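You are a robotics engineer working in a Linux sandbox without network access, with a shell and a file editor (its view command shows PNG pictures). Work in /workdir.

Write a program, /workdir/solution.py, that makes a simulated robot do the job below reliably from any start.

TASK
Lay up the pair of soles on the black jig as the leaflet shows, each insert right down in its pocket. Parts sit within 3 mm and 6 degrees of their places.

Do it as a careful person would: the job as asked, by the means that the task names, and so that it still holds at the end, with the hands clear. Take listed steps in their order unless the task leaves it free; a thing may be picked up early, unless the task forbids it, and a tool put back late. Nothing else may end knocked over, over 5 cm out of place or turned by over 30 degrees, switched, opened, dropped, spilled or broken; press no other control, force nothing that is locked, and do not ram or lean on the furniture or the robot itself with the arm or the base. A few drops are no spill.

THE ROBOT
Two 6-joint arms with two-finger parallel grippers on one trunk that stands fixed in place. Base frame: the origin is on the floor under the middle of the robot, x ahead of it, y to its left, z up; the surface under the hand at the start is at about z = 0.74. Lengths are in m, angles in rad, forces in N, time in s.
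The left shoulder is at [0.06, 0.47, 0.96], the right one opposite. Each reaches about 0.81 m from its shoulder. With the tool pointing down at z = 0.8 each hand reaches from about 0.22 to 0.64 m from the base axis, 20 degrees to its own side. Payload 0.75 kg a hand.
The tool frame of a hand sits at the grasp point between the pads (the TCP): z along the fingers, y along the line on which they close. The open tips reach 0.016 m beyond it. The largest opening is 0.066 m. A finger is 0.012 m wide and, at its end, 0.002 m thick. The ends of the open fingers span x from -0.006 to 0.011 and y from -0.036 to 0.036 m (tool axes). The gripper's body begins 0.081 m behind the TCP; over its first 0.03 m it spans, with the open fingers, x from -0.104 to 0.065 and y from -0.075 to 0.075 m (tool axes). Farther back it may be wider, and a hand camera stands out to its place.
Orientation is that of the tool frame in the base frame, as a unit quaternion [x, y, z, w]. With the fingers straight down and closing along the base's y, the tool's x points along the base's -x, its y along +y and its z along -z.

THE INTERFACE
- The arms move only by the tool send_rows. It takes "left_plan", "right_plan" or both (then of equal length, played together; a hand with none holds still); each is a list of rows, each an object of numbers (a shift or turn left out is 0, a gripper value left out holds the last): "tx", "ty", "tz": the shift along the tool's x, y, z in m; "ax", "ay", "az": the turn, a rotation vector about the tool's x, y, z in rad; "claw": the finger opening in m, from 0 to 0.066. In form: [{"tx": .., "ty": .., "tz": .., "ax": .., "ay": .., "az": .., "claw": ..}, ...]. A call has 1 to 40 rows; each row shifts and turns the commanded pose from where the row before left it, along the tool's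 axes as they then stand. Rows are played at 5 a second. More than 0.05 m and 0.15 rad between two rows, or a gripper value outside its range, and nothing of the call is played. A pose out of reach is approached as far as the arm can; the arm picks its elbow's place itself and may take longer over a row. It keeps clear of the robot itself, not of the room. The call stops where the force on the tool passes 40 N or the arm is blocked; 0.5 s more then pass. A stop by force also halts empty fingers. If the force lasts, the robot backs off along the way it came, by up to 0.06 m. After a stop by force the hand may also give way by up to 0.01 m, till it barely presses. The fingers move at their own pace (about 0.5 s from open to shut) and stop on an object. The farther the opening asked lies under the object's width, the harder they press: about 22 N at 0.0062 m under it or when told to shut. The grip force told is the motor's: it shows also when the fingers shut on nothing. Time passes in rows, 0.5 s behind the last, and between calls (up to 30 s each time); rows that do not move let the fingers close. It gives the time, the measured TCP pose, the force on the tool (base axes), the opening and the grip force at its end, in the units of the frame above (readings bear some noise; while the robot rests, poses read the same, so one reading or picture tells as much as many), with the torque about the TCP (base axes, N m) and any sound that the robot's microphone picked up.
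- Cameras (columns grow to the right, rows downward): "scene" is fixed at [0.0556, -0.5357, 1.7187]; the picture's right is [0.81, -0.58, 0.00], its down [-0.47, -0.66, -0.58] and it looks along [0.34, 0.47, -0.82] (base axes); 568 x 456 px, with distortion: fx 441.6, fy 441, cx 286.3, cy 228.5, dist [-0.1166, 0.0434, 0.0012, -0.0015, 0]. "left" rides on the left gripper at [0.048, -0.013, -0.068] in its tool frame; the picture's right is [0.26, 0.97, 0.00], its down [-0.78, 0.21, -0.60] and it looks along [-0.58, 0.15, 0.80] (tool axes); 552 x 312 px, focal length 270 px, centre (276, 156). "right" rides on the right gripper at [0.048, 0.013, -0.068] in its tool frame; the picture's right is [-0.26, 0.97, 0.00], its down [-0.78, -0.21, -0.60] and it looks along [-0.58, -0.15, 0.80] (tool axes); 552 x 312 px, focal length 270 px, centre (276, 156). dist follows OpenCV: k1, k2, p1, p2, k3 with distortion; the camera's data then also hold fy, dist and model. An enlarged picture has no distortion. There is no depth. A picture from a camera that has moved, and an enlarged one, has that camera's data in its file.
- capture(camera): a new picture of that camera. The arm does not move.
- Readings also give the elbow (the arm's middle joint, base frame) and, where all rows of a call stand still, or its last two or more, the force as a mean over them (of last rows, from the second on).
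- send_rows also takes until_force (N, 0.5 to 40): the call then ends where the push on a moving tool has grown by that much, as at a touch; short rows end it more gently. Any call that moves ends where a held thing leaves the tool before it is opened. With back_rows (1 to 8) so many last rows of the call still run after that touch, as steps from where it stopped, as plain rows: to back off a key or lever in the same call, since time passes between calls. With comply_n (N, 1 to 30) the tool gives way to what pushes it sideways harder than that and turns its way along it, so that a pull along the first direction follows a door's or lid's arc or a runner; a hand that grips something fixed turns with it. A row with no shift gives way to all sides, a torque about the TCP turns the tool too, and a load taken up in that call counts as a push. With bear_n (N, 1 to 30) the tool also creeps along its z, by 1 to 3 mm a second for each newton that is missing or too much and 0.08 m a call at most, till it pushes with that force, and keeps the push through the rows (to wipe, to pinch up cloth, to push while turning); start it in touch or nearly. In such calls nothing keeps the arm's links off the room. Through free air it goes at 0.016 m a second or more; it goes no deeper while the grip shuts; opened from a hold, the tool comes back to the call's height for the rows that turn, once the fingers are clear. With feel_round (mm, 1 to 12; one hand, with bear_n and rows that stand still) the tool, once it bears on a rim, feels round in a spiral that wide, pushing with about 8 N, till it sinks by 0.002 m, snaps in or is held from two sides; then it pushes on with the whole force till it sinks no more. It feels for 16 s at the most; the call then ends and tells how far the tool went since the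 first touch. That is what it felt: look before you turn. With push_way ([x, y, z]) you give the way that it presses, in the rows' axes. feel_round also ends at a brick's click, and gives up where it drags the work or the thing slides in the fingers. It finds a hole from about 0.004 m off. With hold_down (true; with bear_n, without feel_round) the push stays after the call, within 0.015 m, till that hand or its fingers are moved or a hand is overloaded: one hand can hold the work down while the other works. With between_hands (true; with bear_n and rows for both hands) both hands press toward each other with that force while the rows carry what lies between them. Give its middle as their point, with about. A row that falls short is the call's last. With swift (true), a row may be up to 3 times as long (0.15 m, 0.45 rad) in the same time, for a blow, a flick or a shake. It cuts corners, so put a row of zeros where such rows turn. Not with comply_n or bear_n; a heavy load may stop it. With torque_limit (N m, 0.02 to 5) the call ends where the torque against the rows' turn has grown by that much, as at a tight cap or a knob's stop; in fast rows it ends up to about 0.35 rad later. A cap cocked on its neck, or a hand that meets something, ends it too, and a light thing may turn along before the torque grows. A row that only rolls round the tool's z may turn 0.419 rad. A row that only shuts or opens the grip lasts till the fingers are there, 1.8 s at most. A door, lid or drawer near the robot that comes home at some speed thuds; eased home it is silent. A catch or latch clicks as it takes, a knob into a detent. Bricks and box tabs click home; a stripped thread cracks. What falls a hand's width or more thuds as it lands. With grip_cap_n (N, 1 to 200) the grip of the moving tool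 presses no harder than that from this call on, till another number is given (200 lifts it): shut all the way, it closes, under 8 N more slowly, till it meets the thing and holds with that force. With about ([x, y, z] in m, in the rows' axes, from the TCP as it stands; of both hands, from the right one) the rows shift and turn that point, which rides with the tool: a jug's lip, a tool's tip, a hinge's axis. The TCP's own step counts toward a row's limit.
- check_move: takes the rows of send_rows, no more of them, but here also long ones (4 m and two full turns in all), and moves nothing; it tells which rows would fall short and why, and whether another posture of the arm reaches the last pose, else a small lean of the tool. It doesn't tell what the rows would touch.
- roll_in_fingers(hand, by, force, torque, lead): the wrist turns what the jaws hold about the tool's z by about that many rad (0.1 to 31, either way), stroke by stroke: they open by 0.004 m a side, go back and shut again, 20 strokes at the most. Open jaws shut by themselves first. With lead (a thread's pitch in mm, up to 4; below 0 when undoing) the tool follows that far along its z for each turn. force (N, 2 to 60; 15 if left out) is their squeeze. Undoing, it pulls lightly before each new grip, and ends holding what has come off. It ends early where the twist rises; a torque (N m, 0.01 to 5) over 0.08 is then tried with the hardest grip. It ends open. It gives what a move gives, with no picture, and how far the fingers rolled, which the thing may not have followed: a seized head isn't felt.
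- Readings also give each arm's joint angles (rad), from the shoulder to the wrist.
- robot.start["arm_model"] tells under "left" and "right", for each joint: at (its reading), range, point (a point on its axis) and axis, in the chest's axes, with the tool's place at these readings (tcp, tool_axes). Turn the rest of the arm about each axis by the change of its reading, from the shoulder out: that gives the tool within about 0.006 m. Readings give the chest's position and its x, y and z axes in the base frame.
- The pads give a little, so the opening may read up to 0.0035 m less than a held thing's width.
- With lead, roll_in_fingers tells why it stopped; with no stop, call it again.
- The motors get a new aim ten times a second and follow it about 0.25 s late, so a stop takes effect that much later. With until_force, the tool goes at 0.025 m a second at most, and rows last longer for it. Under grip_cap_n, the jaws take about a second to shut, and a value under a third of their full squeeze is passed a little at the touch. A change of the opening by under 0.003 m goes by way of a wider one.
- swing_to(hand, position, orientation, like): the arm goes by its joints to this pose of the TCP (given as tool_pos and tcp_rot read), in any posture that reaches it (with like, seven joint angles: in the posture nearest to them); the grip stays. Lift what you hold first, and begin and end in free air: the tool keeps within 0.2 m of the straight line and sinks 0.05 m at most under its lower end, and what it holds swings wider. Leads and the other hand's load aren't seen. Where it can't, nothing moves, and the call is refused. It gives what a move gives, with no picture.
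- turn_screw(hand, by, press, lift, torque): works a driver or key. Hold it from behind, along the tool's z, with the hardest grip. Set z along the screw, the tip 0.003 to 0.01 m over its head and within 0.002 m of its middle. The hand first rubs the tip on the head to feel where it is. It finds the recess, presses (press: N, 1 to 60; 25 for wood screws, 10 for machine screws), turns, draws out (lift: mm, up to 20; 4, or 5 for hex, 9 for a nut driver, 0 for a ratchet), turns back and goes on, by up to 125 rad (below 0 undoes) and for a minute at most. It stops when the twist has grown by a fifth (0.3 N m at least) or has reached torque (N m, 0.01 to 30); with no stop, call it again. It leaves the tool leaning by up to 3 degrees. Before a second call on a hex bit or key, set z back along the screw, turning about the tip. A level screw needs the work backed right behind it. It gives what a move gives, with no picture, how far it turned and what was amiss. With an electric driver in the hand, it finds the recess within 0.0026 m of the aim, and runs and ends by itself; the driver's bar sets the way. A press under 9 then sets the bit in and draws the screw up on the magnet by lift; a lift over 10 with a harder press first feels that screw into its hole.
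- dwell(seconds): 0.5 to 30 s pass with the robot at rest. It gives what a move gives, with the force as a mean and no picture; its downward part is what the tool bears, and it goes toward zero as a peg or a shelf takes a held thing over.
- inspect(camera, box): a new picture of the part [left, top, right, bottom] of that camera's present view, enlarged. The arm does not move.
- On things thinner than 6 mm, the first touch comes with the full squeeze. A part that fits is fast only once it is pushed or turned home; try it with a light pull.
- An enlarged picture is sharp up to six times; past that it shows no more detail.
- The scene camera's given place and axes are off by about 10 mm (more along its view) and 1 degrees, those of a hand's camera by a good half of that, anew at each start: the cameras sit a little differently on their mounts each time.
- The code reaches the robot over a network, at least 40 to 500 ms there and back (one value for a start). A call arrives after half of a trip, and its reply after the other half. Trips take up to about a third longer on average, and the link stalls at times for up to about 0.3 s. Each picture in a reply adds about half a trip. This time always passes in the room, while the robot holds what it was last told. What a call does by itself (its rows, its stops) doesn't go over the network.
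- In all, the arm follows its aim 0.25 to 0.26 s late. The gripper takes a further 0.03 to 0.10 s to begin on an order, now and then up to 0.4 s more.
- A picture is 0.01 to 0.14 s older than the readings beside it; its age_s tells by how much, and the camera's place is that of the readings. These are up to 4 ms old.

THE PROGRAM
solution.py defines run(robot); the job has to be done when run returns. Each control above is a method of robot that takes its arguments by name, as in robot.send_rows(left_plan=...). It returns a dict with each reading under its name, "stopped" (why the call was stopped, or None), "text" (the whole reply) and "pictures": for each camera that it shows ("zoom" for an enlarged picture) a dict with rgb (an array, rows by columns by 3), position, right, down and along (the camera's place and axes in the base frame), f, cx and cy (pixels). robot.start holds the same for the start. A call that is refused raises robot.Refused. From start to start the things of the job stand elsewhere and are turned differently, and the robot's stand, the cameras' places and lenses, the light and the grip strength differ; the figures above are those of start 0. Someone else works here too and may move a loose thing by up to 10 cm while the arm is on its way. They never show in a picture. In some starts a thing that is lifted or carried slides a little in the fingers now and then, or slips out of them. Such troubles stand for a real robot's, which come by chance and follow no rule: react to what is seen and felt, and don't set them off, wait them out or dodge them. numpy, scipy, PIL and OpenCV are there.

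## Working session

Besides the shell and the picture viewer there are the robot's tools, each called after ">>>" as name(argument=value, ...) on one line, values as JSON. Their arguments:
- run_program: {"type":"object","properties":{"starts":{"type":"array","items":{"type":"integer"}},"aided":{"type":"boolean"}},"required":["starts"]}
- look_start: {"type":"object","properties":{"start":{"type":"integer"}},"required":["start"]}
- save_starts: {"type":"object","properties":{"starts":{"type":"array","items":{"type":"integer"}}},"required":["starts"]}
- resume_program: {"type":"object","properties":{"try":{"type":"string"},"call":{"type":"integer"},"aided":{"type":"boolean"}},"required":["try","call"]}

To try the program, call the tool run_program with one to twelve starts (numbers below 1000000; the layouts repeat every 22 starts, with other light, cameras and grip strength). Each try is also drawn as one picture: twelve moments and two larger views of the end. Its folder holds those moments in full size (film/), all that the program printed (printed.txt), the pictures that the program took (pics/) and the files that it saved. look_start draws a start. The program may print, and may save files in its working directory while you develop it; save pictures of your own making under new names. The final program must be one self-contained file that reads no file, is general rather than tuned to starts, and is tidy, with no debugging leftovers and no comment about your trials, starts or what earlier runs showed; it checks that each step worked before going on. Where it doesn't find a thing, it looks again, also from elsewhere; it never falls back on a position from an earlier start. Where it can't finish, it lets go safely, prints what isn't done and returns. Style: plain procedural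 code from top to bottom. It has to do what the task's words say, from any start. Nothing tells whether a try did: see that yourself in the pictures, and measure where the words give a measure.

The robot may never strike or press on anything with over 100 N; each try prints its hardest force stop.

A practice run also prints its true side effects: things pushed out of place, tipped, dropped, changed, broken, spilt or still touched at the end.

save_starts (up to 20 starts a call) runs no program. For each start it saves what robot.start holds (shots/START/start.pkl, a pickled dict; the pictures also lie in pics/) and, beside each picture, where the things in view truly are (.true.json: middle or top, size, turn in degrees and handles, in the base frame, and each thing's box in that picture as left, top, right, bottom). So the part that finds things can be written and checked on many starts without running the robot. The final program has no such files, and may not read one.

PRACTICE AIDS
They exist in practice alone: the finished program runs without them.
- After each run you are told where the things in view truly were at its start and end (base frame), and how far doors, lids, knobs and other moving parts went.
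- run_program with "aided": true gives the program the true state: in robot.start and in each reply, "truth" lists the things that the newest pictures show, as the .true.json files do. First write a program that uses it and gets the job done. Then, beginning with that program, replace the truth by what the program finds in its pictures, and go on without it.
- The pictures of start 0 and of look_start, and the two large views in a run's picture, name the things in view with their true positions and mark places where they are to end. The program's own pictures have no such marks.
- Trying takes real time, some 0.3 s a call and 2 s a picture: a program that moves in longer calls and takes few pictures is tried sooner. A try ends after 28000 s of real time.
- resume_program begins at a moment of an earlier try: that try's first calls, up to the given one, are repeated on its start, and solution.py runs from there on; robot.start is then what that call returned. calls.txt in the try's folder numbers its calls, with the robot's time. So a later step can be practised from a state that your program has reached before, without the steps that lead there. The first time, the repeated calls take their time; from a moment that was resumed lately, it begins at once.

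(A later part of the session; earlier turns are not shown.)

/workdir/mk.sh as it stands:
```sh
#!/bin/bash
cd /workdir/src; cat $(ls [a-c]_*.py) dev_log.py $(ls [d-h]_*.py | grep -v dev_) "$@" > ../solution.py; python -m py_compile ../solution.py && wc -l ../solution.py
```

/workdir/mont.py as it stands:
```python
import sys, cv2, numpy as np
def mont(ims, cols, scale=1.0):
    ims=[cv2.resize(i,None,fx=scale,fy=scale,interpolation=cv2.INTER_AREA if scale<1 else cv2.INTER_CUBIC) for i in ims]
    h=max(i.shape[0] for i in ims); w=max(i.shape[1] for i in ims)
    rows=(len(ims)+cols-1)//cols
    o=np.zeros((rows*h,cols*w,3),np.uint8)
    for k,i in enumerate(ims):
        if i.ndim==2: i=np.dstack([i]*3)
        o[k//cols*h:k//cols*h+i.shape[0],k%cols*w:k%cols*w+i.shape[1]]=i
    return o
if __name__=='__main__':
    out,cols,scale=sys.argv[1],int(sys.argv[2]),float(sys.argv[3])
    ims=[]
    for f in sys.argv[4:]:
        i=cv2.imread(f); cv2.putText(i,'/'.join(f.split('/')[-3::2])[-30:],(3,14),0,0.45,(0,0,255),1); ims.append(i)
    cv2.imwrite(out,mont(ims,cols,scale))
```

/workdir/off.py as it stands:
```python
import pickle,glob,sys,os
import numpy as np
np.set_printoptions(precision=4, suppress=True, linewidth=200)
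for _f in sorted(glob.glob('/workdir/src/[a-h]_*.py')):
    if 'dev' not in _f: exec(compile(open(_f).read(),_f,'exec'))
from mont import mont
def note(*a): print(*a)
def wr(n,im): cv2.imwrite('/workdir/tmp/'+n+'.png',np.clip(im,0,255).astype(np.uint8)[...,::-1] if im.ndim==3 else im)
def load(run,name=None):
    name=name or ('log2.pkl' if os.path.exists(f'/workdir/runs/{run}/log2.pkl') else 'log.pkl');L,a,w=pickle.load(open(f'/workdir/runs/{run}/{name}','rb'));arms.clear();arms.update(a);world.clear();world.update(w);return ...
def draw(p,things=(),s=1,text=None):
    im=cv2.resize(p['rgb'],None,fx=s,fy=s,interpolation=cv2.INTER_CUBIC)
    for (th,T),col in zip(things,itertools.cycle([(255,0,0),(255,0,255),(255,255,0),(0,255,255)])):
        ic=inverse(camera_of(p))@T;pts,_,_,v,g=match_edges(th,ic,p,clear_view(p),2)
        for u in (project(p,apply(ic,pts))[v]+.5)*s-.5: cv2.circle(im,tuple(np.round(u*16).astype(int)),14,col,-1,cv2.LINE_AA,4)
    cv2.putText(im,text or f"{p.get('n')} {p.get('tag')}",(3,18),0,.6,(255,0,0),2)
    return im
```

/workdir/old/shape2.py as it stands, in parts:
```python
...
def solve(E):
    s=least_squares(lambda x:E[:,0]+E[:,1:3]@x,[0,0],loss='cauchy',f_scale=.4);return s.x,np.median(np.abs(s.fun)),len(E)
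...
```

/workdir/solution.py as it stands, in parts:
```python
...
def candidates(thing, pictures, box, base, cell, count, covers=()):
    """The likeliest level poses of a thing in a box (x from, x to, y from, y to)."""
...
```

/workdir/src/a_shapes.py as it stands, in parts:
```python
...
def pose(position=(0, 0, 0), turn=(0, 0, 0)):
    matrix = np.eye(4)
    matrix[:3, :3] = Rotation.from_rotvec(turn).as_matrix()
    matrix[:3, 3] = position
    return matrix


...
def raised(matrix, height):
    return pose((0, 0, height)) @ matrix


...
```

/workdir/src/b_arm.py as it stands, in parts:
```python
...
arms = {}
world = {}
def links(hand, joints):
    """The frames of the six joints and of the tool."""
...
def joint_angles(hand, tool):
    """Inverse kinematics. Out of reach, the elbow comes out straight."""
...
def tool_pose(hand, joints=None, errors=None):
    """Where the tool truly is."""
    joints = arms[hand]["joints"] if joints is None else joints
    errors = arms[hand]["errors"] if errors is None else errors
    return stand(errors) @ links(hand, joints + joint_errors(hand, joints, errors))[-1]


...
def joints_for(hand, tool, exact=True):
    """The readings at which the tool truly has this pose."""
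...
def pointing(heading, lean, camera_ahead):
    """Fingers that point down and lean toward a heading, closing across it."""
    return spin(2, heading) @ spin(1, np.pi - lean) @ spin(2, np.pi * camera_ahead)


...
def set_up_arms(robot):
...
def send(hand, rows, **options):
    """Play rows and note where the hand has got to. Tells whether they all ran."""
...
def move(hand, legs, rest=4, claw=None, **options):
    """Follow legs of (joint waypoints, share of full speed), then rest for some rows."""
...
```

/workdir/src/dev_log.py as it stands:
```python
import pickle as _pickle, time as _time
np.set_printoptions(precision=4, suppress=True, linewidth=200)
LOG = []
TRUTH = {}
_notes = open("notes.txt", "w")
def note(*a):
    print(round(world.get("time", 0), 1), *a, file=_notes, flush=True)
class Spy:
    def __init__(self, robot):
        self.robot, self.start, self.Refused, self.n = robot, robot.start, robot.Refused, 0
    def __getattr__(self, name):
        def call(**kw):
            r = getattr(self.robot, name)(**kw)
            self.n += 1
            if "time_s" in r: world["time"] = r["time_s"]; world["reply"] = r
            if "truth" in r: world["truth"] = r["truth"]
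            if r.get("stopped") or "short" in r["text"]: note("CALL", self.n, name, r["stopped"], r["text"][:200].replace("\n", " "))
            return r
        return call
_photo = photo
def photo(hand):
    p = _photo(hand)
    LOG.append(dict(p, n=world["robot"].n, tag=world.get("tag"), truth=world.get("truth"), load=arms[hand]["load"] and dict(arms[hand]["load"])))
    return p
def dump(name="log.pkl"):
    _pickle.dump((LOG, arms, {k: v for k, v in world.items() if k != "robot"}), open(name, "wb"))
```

>>> run_program(starts=[0,3], aided=true)

```text
start 0: the program ran to its end; ended at 141 s after 88 calls; force stops 0; side effects: none; picture: runs/010_start0/film.png
truly, at the start (base frame, m): left-foot outsole middle [0.561, 0.161, 0.749], turned -1.0 degrees; left-foot midsole middle [0.531, -0.276, 0.752], turned -165.0 degrees; heel cushion middle [0.321, 0.274, 0.746], turned -67.0 degrees; arch shank middle [0.49, -0.068, 0.755], turned 89.0 degrees; forefoot pad middle [0.372, -0.249, 0.744], turned -166.0 degrees; right-foot outsole middle [0.518, 0.391, 0.749], turned -86.0 degrees; right-foot midsole middle [0.571, -0.419, 0.752], turned 7.0 degrees; heel cushion middle [0.359, 0.118, 0.746], turned 68.0 degrees; arch shank middle [0.272, 0.129, 0.743], turned 101.0 degrees; forefoot pad middle [0.282, -0.259, 0.744], turned -33.0 degrees; shank rest middle [0.298, 0.01, 0.745], turned -90.0 degrees
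truly, at the end (base frame, m): left-foot outsole middle [0.561, 0.161, 0.749], turned -1.0 degrees; left-foot midsole middle [0.531, -0.276, 0.752], turned -165.0 degrees; heel cushion middle [0.321, 0.274, 0.746], turned -67.0 degrees; arch shank middle [0.49, -0.068, 0.755], turned 89.0 degrees; forefoot pad middle [0.372, -0.249, 0.744], turned -166.0 degrees; right-foot outsole middle [0.518, 0.391, 0.749], turned -86.0 degrees; right-foot midsole middle [0.571, -0.419, 0.752], turned 7.0 degrees; heel cushion middle [0.359, 0.118, 0.746], turned 68.0 degrees; arch shank middle [0.272, 0.129, 0.743], turned 101.0 degrees; forefoot pad middle [0.282, -0.259, 0.744], turned -33.0 degrees; shank rest middle [0.298, -0.11, 0.745], turned -90.0 degrees; shank rest middle [0.298, 0.01, 0.745], turned -90.0 degrees; leaflet middle [0.802, 0.003, 0.873], turned -87.0 degrees

start 3: the program ran to its end; ended at 145 s after 88 calls; force stops 0; side effects: none; picture: runs/010_start3/film.png
truly, at the start (base frame, m): left-foot outsole middle [0.552, 0.177, 0.749], turned 2.0 degrees; left-foot midsole middle [0.512, -0.269, 0.752], turned 167.0 degrees; heel cushion middle [0.338, 0.151, 0.746], turned 73.0 degrees; arch shank middle [0.547, -0.057, 0.755], turned 154.0 degrees; forefoot pad middle [0.351, -0.287, 0.744], turned -16.0 degrees; right-foot outsole middle [0.481, 0.395, 0.749], turned 176.0 degrees; right-foot midsole middle [0.637, -0.4, 0.752], turned -177.0 degrees; heel cushion middle [0.421, 0.301, 0.746], turned -29.0 degrees; arch shank middle [0.344, -0.252, 0.749], turned -39.0 degrees; forefoot pad middle [0.364, -0.371, 0.744], turned 172.0 degrees; shank rest middle [0.348, 0.01, 0.745], turned -90.0 degrees; shank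 rest middle [0.348, -0.11, 0.745], turned -90.0 degrees
truly, at the end (base frame, m): left-foot outsole middle [0.552, 0.177, 0.749], turned 2.0 degrees; left-foot midsole middle [0.512, -0.269, 0.752], turned 167.0 degrees; heel cushion middle [0.338, 0.151, 0.746], turned 73.0 degrees; arch shank middle [0.547, -0.057, 0.755], turned 154.0 degrees; forefoot pad middle [0.351, -0.287, 0.744], turned -16.0 degrees; right-foot outsole middle [0.481, 0.395, 0.749], turned 176.0 degrees; right-foot midsole middle [0.637, -0.4, 0.752], turned -177.0 degrees; heel cushion middle [0.421, 0.301, 0.746], turned -29.0 degrees; arch shank middle [0.344, -0.252, 0.749], turned -39.0 degrees; forefoot pad middle [0.364, -0.371, 0.744], turned 172.0 degrees; shank rest middle [0.348, -0.11, 0.745], turned -90.0 degrees; shank rest middle [0.348, 0.01, 0.745], turned -90.0 degrees; leaflet middle [0.807, -0.02, 0.873], turned -97.0 degrees
```

```bash
cd /workdir; cat > t5.py <<'E'
import pickle,numpy as np
np.set_printoptions(precision=1,suppress=True,linewidth=200)
import importlib
try:
    import matplotlib;matplotlib.use('Agg');import matplotlib.pyplot as plt
except Exception as e: plt=None;print(e)
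import cv2
ims=[]
for s in(0,3):
    D=pickle.load(open(f'runs/010_start{s}/D.pkl','rb'))
    for k in (0,1):
        d=D[k*44+1:k*44+38];A=np.array([x[2] for x in d]);Q=np.array([x[3] for x in d])
        for j in range(6):
            im=np.full((200,200,3),255,np.uint8);a=(A[:,j]-A[0,j])*1000;q=(Q[:,j]-Q[0,j])*1000;R=-a.min()
            P=np.c_[180+a/R*160,50-q/R*140].astype(np.int32)
            cv2.polylines(im,[P],False,(0,0,0))
            for i,p in enumerate(P): cv2.circle(im,tuple(map(int,p)),2,(0,0,255) if i<19 else (255,0,0),-1)
            cv2.putText(im,f"j{j} R{R:.0f} lag0 {(Q-A)[0,j]*1000:.1f}",(2,12),0,.45,(0,0,0));cv2.putText(im,f"{(Q-A)[18,j]*1000:.1f} {(Q-A)[-1,j]*1000:.1f}",(2,28),0,.45,(0,0,0));cv2.rectangle(im,(0,0),(199,199),0);ims.append(im)
        print(s,k,A[0]);print(np.array([(x[3]-x[2])*1000 for x in D[k*44+38:k*44+44]]))
from mont import mont
cv2.imwrite('tmp/a.png',mont(ims,6))
E
python t5.py
```

```text
No module named 'matplotlib'
0 0 [ 1.  -0.3  0.6 -0.6  1.1 -2. ]
[[ -1.    4.2 -22.3   3.9   9.7  -5.7]
 [ -1.9   4.4 -25.2   2.7   6.5 -12.5]
 [ -3.9   1.6  -8.2   4.    7.   -2.6]
 [ -1.2   6.6 -18.3   5.6  12.   -7.8]
 [ -3.7   2.9 -16.1   5.4   6.9 -11.2]
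 [ -1.6   0.9  -9.4  -0.3   3.7  -4. ]]
0 1 [ 0.9 -0.8  1.4 -0.4  0.8 -2. ]
[[ -5.2 -11.1  -1.5   5.   -6.5  -8.6]
 [ -2.6  -7.9  -1.4   0.2   3.6  -1.6]
 [ -3.   -9.4  -7.    8.    1.4  -8.3]
 [ -1.9  -9.6  -3.1   1.1  -3.7   0.8]
 [ -1.4  -8.   -5.6  -0.8  -2.7   0. ]
 [ -3.3  -8.1 -10.9   3.4   5.1  -3.7]]
3 0 [ 1.  -0.3  0.6 -0.6  1.1 -2. ]
[[ -4.6   3.4   0.1  -9.6   6.1  -1.7]
 [ -7.4  -1.3   5.9 -11.6  -6.2  -2.1]
 [ -4.3  12.8 -22.1  -8.5   4.4  -4.3]
 [ -4.2   6.1 -15.5  -9.3   1.8  -5.7]
 [ -3.8   2.8  -5.  -12.2  -0.5  -3.6]
 [ -2.9   1.7  -9.1 -13.4   1.5   0.7]]
3 1 [ 0.9 -0.8  1.4 -0.4  0.8 -2. ]
[[ -5.9  -5.2  -4.8 -12.8  -2.    1.7]
 [ -2.3  -5.2  -2.3 -12.    6.    2.3]
 [ -6.4 -10.3   1.3 -11.7  -2.5  -1.6]
 [ -3.2  -5.5  -5.7 -10.5   2.5   0. ]
 [ -4.7  -0.8  -8.6 -10.6  10.7  -0.7]
 [ -1.7  -0.8 -10.1 -15.3   7.4   6.3]]
```

View /workdir/tmp/a.png

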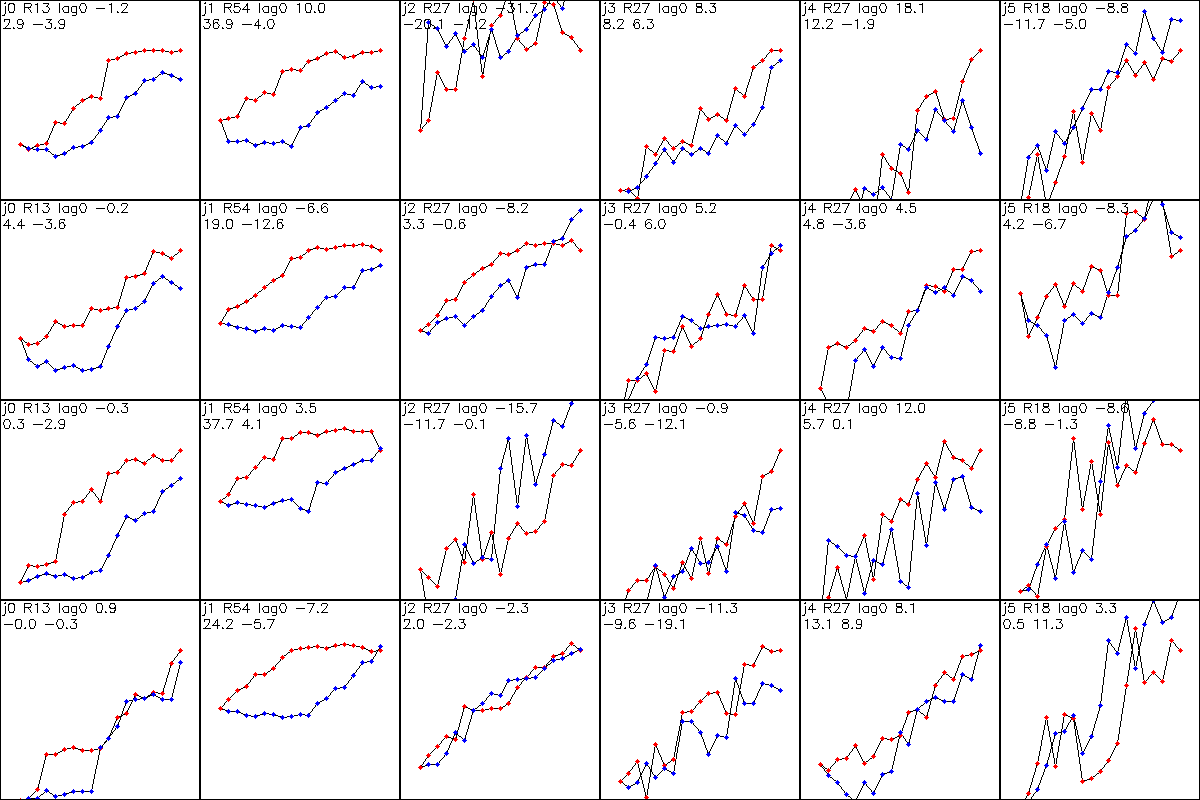

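```bash
cd /workdir; cat > t5.py <<'E'
from off import *
np.set_printoptions(precision=1,suppress=True,linewidth=200)
load('009_start0')
ims=[]
for s in(0,3):
    D=pickle.load(open(f'runs/010_start{s}/D.pkl','rb'))
    Q=np.array([x[3] for x in D]);J=np.array([x[4] for x in D]);
    if s==0: print(Q[2]*1000,J[2]*1000,Q[50]*1000,J[50]*1000)
    J=J[:,[0,1,3,4,5,6]]
    for j in range(6):
        sg=np.sign(np.corrcoef(Q[:,j],J[:,j])[0,1]);J[:,j]*=sg;print(j,sg,(Q[:,j]-J[:,j]).mean()*1000,(Q[:,j]-J[:,j]).std()*1000)
        J[:,j]+=(Q[:,j]-J[:,j]).mean()
    for k in (0,1):
        d=D[k*44+1:k*44+38];A=np.array([x[2] for x in d]);Q=J[k*44+1:k*44+38]
        for j in range(6):
            im=np.full((200,200,3),255,np.uint8);a=(A[:,j]-A[0,j])*1000;q=(Q[:,j]-Q[0,j])*1000;R=-a.min()
            P=np.c_[180+a/R*160,50-q/R*140].astype(np.int32)
            cv2.polylines(im,[P],False,(0,0,0))
            for i,p in enumerate(P): cv2.circle(im,tuple(map(int,p)),2,(0,0,255) if i<19 else (255,0,0),-1)
            cv2.putText(im,f"j{j} R{R:.0f} lag0 {(Q-A)[0,j]*1000:.1f}",(2,12),0,.45,(0,0,0));cv2.putText(im,f"{(Q-A)[18,j]*1000:.1f} {(Q-A)[-1,j]*1000:.1f}",(2,28),0,.45,(0,0,0));cv2.rectangle(im,(0,0),(199,199),0);ims.append(im)
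        print((J[k*44+38:k*44+44]-np.array([x[2] for x in D[k*44+38:k*44+44]]))*1000)
cv2.imwrite('tmp/a.png',mont(ims,6))
E
python t5.py; ls runs/009_start0/pics | head -5; cat runs/009_start0/pics/$(ls runs/009_start0/pics | grep json | sed -n 8p)
```

```text
[  971.   -330.    534.5  -558.2  1070.3 -1967. ] [  972.  1044.     0.   733.  -560.  1068. -1965.] [  887.5  -812.7  1375.4  -385.7   803.4 -2017. ] [  888.   562.     0.  1571.  -387.   803. -2016.]
0 1.0 -0.11372616507203896 0.5949190969394925
1 1.0 -1374.7256636937382 0.9936446288980811
2 1.0 -196.30252721847853 1.7428520634691353
3 1.0 1.1192598832643403 1.180355859517452
4 1.0 0.3076020575531355 1.4916582630410058
5 1.0 -0.0589142984350048 1.4389508539452396
[[ -0.8   2.5 -17.5   3.3   6.4  -6. ]
 [ -1.1   4.4 -25.8   3.1   6.6 -12.4]
 [ -4.9   1.7  -8.7   5.    6.4  -4.7]
 [ -1.4   6.2 -15.9   4.8  10.7  -6. ]
 [ -4.3   1.1 -13.7   5.4   5.2 -10.7]
 [ -1.5   2.7 -14.9   1.5   6.9  -6. ]]
[[ -3.9 -10.5  -2.5   4.4  -5.1  -8.4]
 [ -2.9  -9.3  -1.5   0.1   3.4  -2.3]
 [ -1.8 -10.4  -5.7   6.8   0.4  -6.7]
 [ -0.7  -9.6  -1.8   1.   -4.3  -1. ]
 [ -1.4  -8.4  -6.4   0.4  -1.3  -1.9]
 [ -3.4  -8.4 -11.2   3.8   6.2  -5.7]]
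0 1.0 -0.2793537587069822 0.7519391631837226
1 1.0 -1374.838920507845 1.0389777782666023
2 1.0 -196.2678815620501 1.8798094886706278
3 1.0 0.9682666117601292 1.5225968598332476
4 1.0 0.2834348173776672 1.390432745631531
5 1.0 -0.07561289872936128 1.7018754654683945
[[ -4.    4.4  -0.4 -10.8   6.4  -2. ]
 [ -8.3   0.3   2.2  -9.1  -3.5  -5.4]
 [ -5.1  15.6 -26.7  -7.1   6.4  -5.7]
 [ -4.5   6.1 -14.9  -9.3   1.6  -6. ]
 [ -4.5   2.   -4.7 -13.8  -0.8  -1.8]
 [ -3.7   1.6  -9.8 -12.7   1.9  -1. ]]
[[ -6.1  -3.6  -6.5 -10.7  -0.2  -0.4]
 [ -3.1  -4.4  -3.5 -11.1   6.4   0.7]
 [ -7.  -10.5   0.4  -9.3  -2.7  -1.7]
 [ -2.8  -6.7  -5.8 -13.1   2.7   0.9]
 [ -4.5  -0.5  -9.4 -10.7  10.7   0.1]
 [ -1.6  -1.5 -11.2 -14.3   7.2   7.2]]
000_left.json
000_left.png
000_right.json
000_right.png
000_scene.json
{"position": [0.3509, 0.0633, 1.0591], "right": [0.3724, -0.9239, 0.0877], "down": [-0.9058, -0.3413, 0.2509], "along": [-0.2019, -0.1728, -0.964], "f": 270.5, "cx": 276.0, "cy": 156.0, "age_s": 0.095}
```

View /workdir/tmp/a.png

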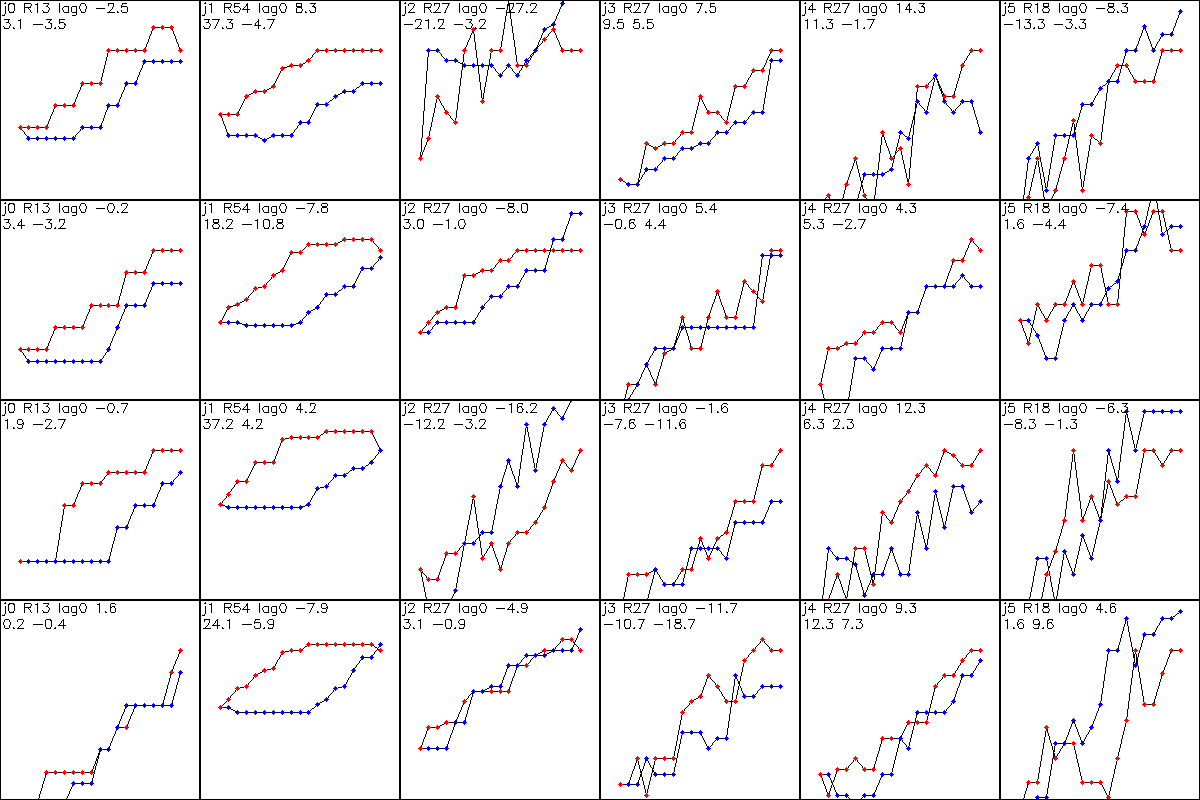

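```bash
cd /workdir; cat > src/x2.py <<'E'
def run(robot):
    set_up_arms(Spy(robot))
    D = []
    hand = "right"; arm = arms[hand]
    def go(legs, tag, rest=3):
        move(hand, legs, rest=rest)
        D.append((tag, world["time"], arm["aim"].copy(), arm["joints"].copy(), world["reply"]["right_joint angles"]))
    def shift(v, tag, rest=2, turn=(0, 0, 0)):
        go([([joint_angles(hand, pose(v) @ links(hand, arm["aim"])[-1] @ pose(turn=turn))], 1)], tag, rest)
    q = joints_for(hand, pose((0.48, 0.01, 0.83)) @ pointing(0, 0.55, 1))
    up = joints_for(hand, pose((0.48, 0.01, 0.88)) @ pointing(0, 0.55, 1))
    go([([up], 1)], "up"); go([([q], 0.4)], "down")
    for i in range(6):
        send(hand, [{"tx": 0.0}] * 3); D.append(("zero", world["time"], arm["aim"].copy(), arm["joints"].copy(), world["reply"]["right_joint angles"]))
    for i in range(6): shift((0, 0, -1e-6), "1um")
    for i in range(6): shift((0, 0, -5e-5), "50um")
    for i in range(10): shift((0, 0, -5e-4), "z")
    for i in range(14): shift((5e-4, 0, 0), "x")
    for i in range(14): shift((0, 5e-4, 0), "y")
    for i in range(10): shift((0, 0, 0), "roll", turn=(0, 0, 0.002))
    for i in range(8): shift((0, -1e-3, 0), "ylong", rest=12)
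    print(world["reply"]["text"])
    _pickle.dump(D, open("D.pkl", "wb"))
E
./mk.sh x2.py
```

```text
653 ../solution.py
```

>>> run_program(starts=[0], aided=true)

```text
start 0: the program ran to its end; ended at 113 s after 76 calls; force stops 0; side effects: none; picture: runs/011_start0/film.png
truly, at the start (base frame, m): left-foot outsole middle [0.561, 0.161, 0.749], turned -1.0 degrees; left-foot midsole middle [0.531, -0.276, 0.752], turned -165.0 degrees; heel cushion middle [0.321, 0.274, 0.746], turned -67.0 degrees; arch shank middle [0.49, -0.068, 0.755], turned 89.0 degrees; forefoot pad middle [0.372, -0.249, 0.744], turned -166.0 degrees; right-foot outsole middle [0.518, 0.391, 0.749], turned -86.0 degrees; right-foot midsole middle [0.571, -0.419, 0.752], turned 7.0 degrees; heel cushion middle [0.359, 0.118, 0.746], turned 68.0 degrees; arch shank middle [0.272, 0.129, 0.743], turned 101.0 degrees; forefoot pad middle [0.282, -0.259, 0.744], turned -33.0 degrees; shank rest middle [0.298, 0.01, 0.745], turned -90.0 degrees
truly, at the end (base frame, m): left-foot outsole middle [0.561, 0.161, 0.749], turned -1.0 degrees; left-foot midsole middle [0.531, -0.276, 0.752], turned -165.0 degrees; heel cushion middle [0.321, 0.274, 0.746], turned -67.0 degrees; arch shank middle [0.49, -0.068, 0.755], turned 89.0 degrees; forefoot pad middle [0.372, -0.249, 0.744], turned -166.0 degrees; right-foot outsole middle [0.518, 0.391, 0.749], turned -86.0 degrees; right-foot midsole middle [0.571, -0.419, 0.752], turned 7.0 degrees; heel cushion middle [0.359, 0.118, 0.746], turned 68.0 degrees; arch shank middle [0.272, 0.129, 0.743], turned 101.0 degrees; forefoot pad middle [0.282, -0.259, 0.744], turned -33.0 degrees; shank rest middle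 [0.298, 0.01, 0.745], turned -90.0 degrees; leaflet middle [0.802, 0.003, 0.873], turned -87.0 degrees
time_s: 112.5
left_tool_pos: [0.3208, 0.1477, 1.0079]
left_tcp_rot: [0.001, 1.0, 0.006, -0.007]
left_ft_force: [-0.5, -0.2, 1.3]
left_mean force: [-0.03, 0.2, 0.08]
left_torque: [-0.01, 0.01, 0.0]
left_width: 0.0658
left_grip_force: 0.1
left_joint angles: [0.888, 0.208, 0.0, 1.475, 0.003, 1.477, 0.885]
left_elbow: [0.1357, 0.3779, 1.2406]
right_tool_pos: [0.4834, 0.0088, 0.8087]
right_tcp_rot: [0.965, -0.007, 0.264, 0.007]
right_ft_force: [13.8, 21.5, -4.4]
right_mean force: [15.04, 23.71, -5.58]
right_torque: [-0.19, 0.25, -0.13]
right_width: 0.0659
right_grip_force: 0.0
right_joint angles: [0.983, 1.049, 0.0, 0.782, -0.518, 1.068, -1.948]
right_elbow: [0.2205, -0.2301, 1.0565]
right joints allow a turn about the tool's z of: [4.887, -1.047]
chest position: [0.0, -0.0001, 0.9598]
chest axes: [[1.0, 0.0, 0.0], [0.0, 1.0, 0.0], [0.0, 0.0, 1.0]]
```

```bash
cd /workdir; cat > t5.py <<'E'
from off import *
np.set_printoptions(precision=1,suppress=True,linewidth=200,formatter={'float':lambda x:f'{x:6.1f}'})
load('009_start0')
D=pickle.load(open(f'runs/{sys.argv[1]}/D.pkl','rb'))
A0=links('right',D[1][2])[-1]
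for tag,t,a,q,j in D[1:]:
    A=links('right',a)[-1];T=links('right',q)[-1]
    print(f'{tag:6}',(A[:3,3]-A0[:3,3])*1000,(T[:3,3]-A0[:3,3])*1000,((np.array(j)[[0,1,3,4,5,6]]-(0,1.3747,.1963,0,0,0))-D[1][2])*1000)
E
python t5.py 011_start0
```

```text
down   [   0.0    0.0    0.0] [   2.5    2.0    6.3] [  -1.1    6.2  -34.6    9.3   21.8  -12.6]
zero   [   0.0    0.0    0.0] [   2.3    1.9    5.8] [  -1.1    8.2  -34.6    7.3   21.8  -12.6]
zero   [   0.0    0.0    0.0] [   2.0    1.6    5.2] [  -1.1    8.2  -34.6    7.3   21.8  -12.6]
zero   [   0.0    0.0    0.0] [   1.9    1.6    4.9] [  -1.1    8.2  -32.6    7.3   21.8  -12.6]
zero   [   0.0    0.0    0.0] [   1.8    1.5    4.6] [  -1.1    8.2  -32.6    7.3   21.8  -12.6]
zero   [   0.0    0.0    0.0] [   1.8    1.5    4.3] [  -1.1    8.2  -32.6    7.3   19.8  -12.6]
zero   [   0.0    0.0    0.0] [   1.7    1.6    3.9] [  -1.1   10.2  -32.6    7.3   19.8  -12.6]
1um    [   0.0    0.0   -0.0] [   1.6    1.6    3.6] [  -1.1   10.2  -32.6    7.3   19.8  -12.6]
1um    [  -0.0   -0.0   -0.0] [   1.7    1.4    3.3] [  -1.1   10.2  -30.6    7.3   19.8  -12.6]
1um    [  -0.0   -0.0   -0.0] [   1.7    1.4    3.0] [  -1.1   10.2  -30.6    7.3   19.8  -12.6]
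1um    [   0.0   -0.0   -0.0] [   1.6    1.4    2.8] [  -1.1   10.2  -30.6    7.3   19.8  -12.6]
1um    [  -0.0   -0.0   -0.0] [   1.4    1.4    2.5] [  -1.1   10.2  -30.6    7.3   19.8  -12.6]
1um    [  -0.0   -0.0   -0.0] [   1.3    1.3    2.2] [  -1.1   10.2  -30.6    7.3   19.8  -12.6]
50um   [  -0.0   -0.0   -0.1] [   1.3    1.3    2.0] [  -1.1   12.2  -30.6    7.3   19.8  -12.6]
50um   [  -0.0    0.0   -0.1] [   1.4    1.4    1.8] [  -1.1   12.2  -30.6    7.3   19.8  -12.6]
50um   [  -0.0    0.0   -0.2] [   1.4    1.4    1.7] [  -1.1   12.2  -30.6    7.3   19.8  -12.6]
50um   [  -0.0   -0.0   -0.2] [   1.3    1.4    1.5] [  -1.1   12.2  -30.6    7.3   19.8  -12.6]
50um   [  -0.0   -0.0   -0.3] [   1.3    1.4    1.3] [  -1.1   12.2  -30.6    7.3   19.8  -12.6]
50um   [  -0.0   -0.0   -0.3] [   1.1    1.5    1.6] [  -1.1   12.2  -29.6    7.3   19.8  -12.6]
z      [  -0.0   -0.0   -0.8] [   1.1    1.4    1.4] [  -1.1   12.2  -29.6    7.3   18.8  -10.6]
z      [  -0.0   -0.0   -1.3] [   0.3    0.7   -1.4] [  -1.1   12.2  -22.6    6.3   14.8   -9.6]
z      [  -0.0   -0.0   -1.8] [   0.3    0.6   -1.6] [  -1.1   13.2  -22.6    6.3   12.8   -9.6]
z      [  -0.0   -0.0   -2.3] [   0.3    0.9   -1.8] [  -1.1   13.2  -20.6    6.3   11.8   -7.6]
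z      [  -0.0   -0.0   -2.8] [   0.3    0.8   -2.0] [  -1.1   13.2  -20.6    6.3   11.8   -7.6]
z      [  -0.0   -0.0   -3.3] [   0.4    1.0   -2.1] [  -1.1   13.2  -18.6    6.3    7.8   -5.6]
z      [  -0.0   -0.0   -3.8] [   0.6    1.1   -2.8] [  -1.1   13.2  -18.6    4.3    7.8   -5.6]
z      [  -0.0   -0.0   -4.3] [   0.6    1.0   -3.0] [  -1.1   13.2  -18.6    4.3    7.8   -5.6]
z      [  -0.0   -0.0   -4.8] [   0.6    1.0   -3.2] [  -1.1   13.2  -18.6    4.3    7.8   -5.6]
z      [  -0.0   -0.0   -5.3] [   0.5    1.0   -3.0] [  -1.1   13.2  -18.6    4.3    5.8   -5.6]
x      [   0.5   -0.0   -5.3] [   0.5    1.0   -3.1] [  -1.1   13.2  -18.6    4.3    5.8   -5.6]
x      [   1.0   -0.0   -5.3] [   0.5    1.0   -3.3] [  -1.1   13.2  -16.6    4.3    5.8   -5.6]
x      [   1.5   -0.0   -5.3] [   0.5    0.9   -3.5] [  -1.1   15.2  -16.6    4.3    5.8   -4.6]
x      [   2.0   -0.0   -5.3] [   0.6    0.9   -3.5] [  -1.1   15.2  -16.6    4.3    5.8   -4.6]
x      [   2.5   -0.0   -5.3] [   0.7    1.0   -3.5] [  -1.1   15.2  -18.6    4.3    5.8   -4.6]
x      [   3.0   -0.0   -5.3] [   0.8    1.1   -3.5] [  -1.1   15.2  -18.6    4.3    5.8   -4.6]
x      [   3.5   -0.0   -5.3] [   1.8    0.1   -4.3] [  -3.1   17.2  -18.6    4.3    5.8   -5.6]
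x      [   4.0   -0.0   -5.3] [   1.9    0.2   -4.3] [  -3.1   17.2  -20.6    4.3    5.8   -5.6]
x      [   4.5   -0.0   -5.3] [   3.3    1.9   -3.1] [  -3.1   22.2  -34.6    4.3    7.8  -10.6]
x      [   5.0   -0.0   -5.3] [   3.4    1.9   -3.1] [  -3.1   22.2  -34.6    4.3    7.8  -10.6]
x      [   5.5   -0.0   -5.3] [   3.5    1.9   -3.1] [  -3.1   22.2  -36.6    4.3    7.8  -10.6]
x      [   6.0   -0.0   -5.3] [   4.5    0.8   -3.2] [  -6.1   24.2  -36.6    6.3    7.8  -12.6]
x      [   6.5   -0.0   -5.3] [   5.1    1.6   -3.6] [  -6.1   27.2  -43.6    6.3    9.8  -16.6]
x      [   7.0   -0.0   -5.3] [   5.2    1.6   -3.6] [  -6.1   29.2  -44.6    6.3    9.8  -16.6]
y      [   7.0    0.5   -5.3] [   5.3    1.6   -3.6] [  -6.1   29.2  -44.6    6.3    9.8  -16.6]
y      [   7.0    1.0   -5.3] [   5.7    2.3   -4.2] [  -6.1   34.2  -55.6    7.3   14.8  -19.6]
y      [   7.0    1.5   -5.3] [   6.2    2.7   -4.0] [  -6.1   39.2  -65.6    9.3   19.8  -21.6]
y      [   7.0    2.0   -5.3] [   6.8    2.4   -4.0] [  -6.1   39.2  -67.6    9.3   19.8  -21.6]
y      [   7.0    2.5   -5.3] [   6.9    2.4   -4.0] [  -6.1   41.2  -67.6    9.3   19.8  -21.6]
y      [   7.0    3.0   -5.3] [   7.3    2.9   -3.5] [  -6.1   45.2  -76.6    9.3   25.8  -23.6]
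y      [   7.0    3.5   -5.3] [   7.3    2.9   -3.6] [  -6.1   45.2  -76.6    9.3   25.8  -23.6]
y      [   7.0    4.0   -5.3] [   7.4    3.7   -4.0] [  -6.1   48.2  -83.6    9.3   28.8  -23.6]
y      [   7.0    4.5   -5.3] [   7.5    3.8   -4.0] [  -6.1   50.2  -84.6   11.3   28.8  -23.6]
y      [   7.0    5.0   -5.3] [   8.1    4.8   -4.4] [  -6.1   57.2  -98.6   13.3   33.8  -28.6]
y      [   7.0    5.5   -5.3] [   8.1    4.8   -4.3] [  -6.1   57.2  -98.6   13.3   33.8  -28.6]
y      [   7.0    6.0   -5.3] [   8.1    4.9   -4.4] [  -6.1   57.2 -100.6   13.3   35.8  -28.6]
y      [   7.0    6.5   -5.3] [   8.5    5.5   -4.1] [  -6.1   62.2 -111.6   13.3   40.8  -30.6]
y      [   7.0    7.0   -5.3] [   8.5    5.6   -4.1] [  -6.1   62.2 -111.6   13.3   40.8  -30.6]
roll   [   7.0    7.0   -5.3] [   8.7    6.0   -3.9] [  -6.1   67.2 -119.6   14.3   46.8  -31.6]
roll   [   7.0    7.0   -5.3] [   8.8    5.9   -3.6] [  -6.1   67.2 -121.6   14.3   46.8  -31.6]
roll   [   7.0    7.0   -5.3] [   8.7    6.4   -4.8] [  -6.1   67.2 -118.6   14.3   40.8  -24.6]
roll   [   7.0    7.0   -5.3] [   8.6    6.5   -5.0] [  -6.1   67.2 -118.6   14.3   40.8  -24.6]
roll   [   7.0    7.0   -5.3] [   8.5    6.5   -5.2] [  -6.1   67.2 -118.6   14.3   40.8  -24.6]
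roll   [   7.0    7.0   -5.3] [   8.4    6.5   -5.3] [  -6.1   67.2 -118.6   14.3   40.8  -24.6]
roll   [   7.0    7.0   -5.3] [   8.3    6.7   -5.8] [  -6.1   69.2 -116.6   14.3   39.8  -21.6]
roll   [   7.0    7.0   -5.3] [   8.2    6.6   -6.1] [  -6.1   69.2 -116.6   14.3   37.8  -21.6]
roll   [   7.0    7.0   -5.3] [   8.1    6.5   -6.3] [  -5.1   69.2 -114.6   14.3   39.8  -12.6]
roll   [   7.0    7.0   -5.3] [   8.0    6.5   -6.3] [  -5.1   69.2 -116.6   14.3   39.8  -12.6]
ylong  [   7.0    6.0   -5.3] [   8.0    6.5   -6.4] [  -5.1   69.2 -116.6   14.3   39.8  -12.6]
ylong  [   7.0    5.0   -5.3] [   6.9    4.9  -10.4] [  -5.1   69.2 -104.6   13.3   35.8   -7.6]
ylong  [   7.0    4.0   -5.3] [   5.8    3.0  -14.7] [  -5.1   69.2  -88.6   11.3   28.8   -5.6]
ylong  [   7.0    3.0   -5.3] [   5.0    1.9  -17.0] [  -5.1   67.2  -79.6    9.3   25.8   -2.6]
ylong  [   7.0    2.0   -5.3] [   4.8    1.3  -18.6] [  -6.1   66.2  -72.6    9.3   19.8   -2.6]
ylong  [   7.0    1.0   -5.3] [   4.3    0.2  -20.3] [  -6.1   64.2  -64.6    7.3   16.8   -0.6]
ylong  [   7.0   -0.0   -5.3] [   3.5   -0.8  -21.8] [  -6.1   60.2  -51.6    6.3    9.8    4.4]
ylong  [   7.0   -1.0   -5.3] [   3.4   -1.2  -21.3] [  -6.1   57.2  -46.6    6.3    7.8    4.4]
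```

```bash
cd /workdir
cat > src/x2.py <<'E'
def slopes(hand, joints, point):
    frames = links(hand, joints)
    axes = np.stack([frames[i][..., :3, a] for i, a in enumerate((2, 1, 1, 0, 1, 0))], axis=-2)
    levers = point[..., None, :] - np.stack([f[..., :3, 3] for f in frames[:6]], axis=-2)
    return np.swapaxes(np.concatenate([np.cross(axes, levers), axes], axis=-1), -1, -2)

def run(robot):
    set_up_arms(Spy(robot))
    hand = "right"; arm = arms[hand]
    rng = np.random.default_rng(0)
    np.set_printoptions(formatter={'float': lambda x: f'{x:6.1f}'})
    for xy, lean in (((0.48, 0.01), 0.58), ((0.45, -0.11), 0.4)):
      for pump, slack in ((0, 0), (1, 0), (1, 0.004), (2, 0.004)):
        goal = pose((xy[0] + rng.normal() * 0.003, xy[1], 0.8)) @ pointing(0, lean, 1)
        move(hand, [([joints_for(hand, raised(goal, 0.06)) + rng.normal(size=6) * 0.05], 1), ([joints_for(hand, raised(goal, 0.06))], 1), ([joints_for(hand, raised(goal, 0.025))], 0.3)], rest=3)
        def miss():
            now = tool_pose(hand)
            return np.r_[goal[:3, 3] - now[:3, 3], Rotation.from_matrix(goal[:3, :3] @ now[:3, :3].T).as_rotvec()]
        note("pump", pump, slack, xy, miss() * 1000)
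        for h in (0.012, 0.006):
            move(hand, [([joints_for(hand, raised(goal, h)) + arm["aim"] - arm["joints"]], 0.2)], rest=2)
            note("coarse", miss() * 1000)
        way = np.zeros(6)
        for i in range(7):
            J = slopes(hand, arm["joints"], tool_pose(hand)[:3, 3]); use = [1, 3, 4, 5]; e = miss()
            step = np.zeros(6); step[use] = np.linalg.solve(J[[0, 1, 2, 5]][:, use], e[[0, 1, 2, 5]])
            left = e - J[:, 1] * e[2] / J[2, 1]
            note("fine", left[[0, 1]] * 1000, left[3:] * 1000, f"z {e[2]*1000:.1f}", step[use] * 1000)
            if i == 6: break
            step[1] = max(0, step[1] + 0.003 / J[2, 1]) * 0.7
            big = np.abs(step) > 0.0012; big[1] = False
            step[3:] *= big[3:]
            step += big * (np.sign(step) != way) * np.sign(step) * slack * np.where(way == 0, 0.5, 1)
            way = np.where(big, np.sign(step), way)
            aim = arm["aim"] + step
            up = aim - (0, 0.006, 0, 0, 0, 0)
            move(hand, [([w], 1) for w in [up, aim] * pump] or [([aim], 1)], rest=2)
        move(hand, [([arm["aim"] + (0, e[2] / J[2, 1] + 0.002, 0, 0, 0, 0)], 0.04)], rest=2)
        e = miss(); left = e - J[:, 1] * e[2] / J[2, 1]
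        note("push", left[[0, 1]] * 1000, left[3:] * 1000, f"z {e[2]*1000:.1f}")
E
./mk.sh x2.py
```

```text
670 ../solution.py
```

>>> run_program(starts=[0], aided=true)

```text
start 0: the program ran to its end; ended at 128 s after 80 calls; force stops 0; side effects: none; picture: runs/012_start0/film.png
truly, at the start (base frame, m): left-foot outsole middle [0.561, 0.161, 0.749], turned -1.0 degrees; left-foot midsole middle [0.531, -0.276, 0.752], turned -165.0 degrees; heel cushion middle [0.321, 0.274, 0.746], turned -67.0 degrees; arch shank middle [0.49, -0.068, 0.755], turned 89.0 degrees; forefoot pad middle [0.372, -0.249, 0.744], turned -166.0 degrees; right-foot outsole middle [0.518, 0.391, 0.749], turned -86.0 degrees; right-foot midsole middle [0.571, -0.419, 0.752], turned 7.0 degrees; heel cushion middle [0.359, 0.118, 0.746], turned 68.0 degrees; arch shank middle [0.272, 0.129, 0.743], turned 101.0 degrees; forefoot pad middle [0.282, -0.259, 0.744], turned -33.0 degrees; shank rest middle [0.298, 0.01, 0.745], turned -90.0 degrees
truly, at the end (base frame, m): left-foot outsole middle [0.561, 0.161, 0.749], turned -1.0 degrees; left-foot midsole middle [0.531, -0.276, 0.752], turned -165.0 degrees; heel cushion middle [0.321, 0.274, 0.746], turned -67.0 degrees; arch shank middle [0.49, -0.068, 0.755], turned 89.0 degrees; forefoot pad middle [0.372, -0.249, 0.744], turned -166.0 degrees; right-foot outsole middle [0.518, 0.391, 0.749], turned -86.0 degrees; right-foot midsole middle [0.571, -0.419, 0.752], turned 7.0 degrees; heel cushion middle [0.359, 0.118, 0.746], turned 68.0 degrees; arch shank middle [0.272, 0.129, 0.743], turned 101.0 degrees; forefoot pad middle [0.282, -0.259, 0.744], turned -33.0 degrees; shank rest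 middle [0.298, 0.01, 0.745], turned -90.0 degrees; leaflet middle [0.802, 0.003, 0.873], turned -87.0 degrees
```

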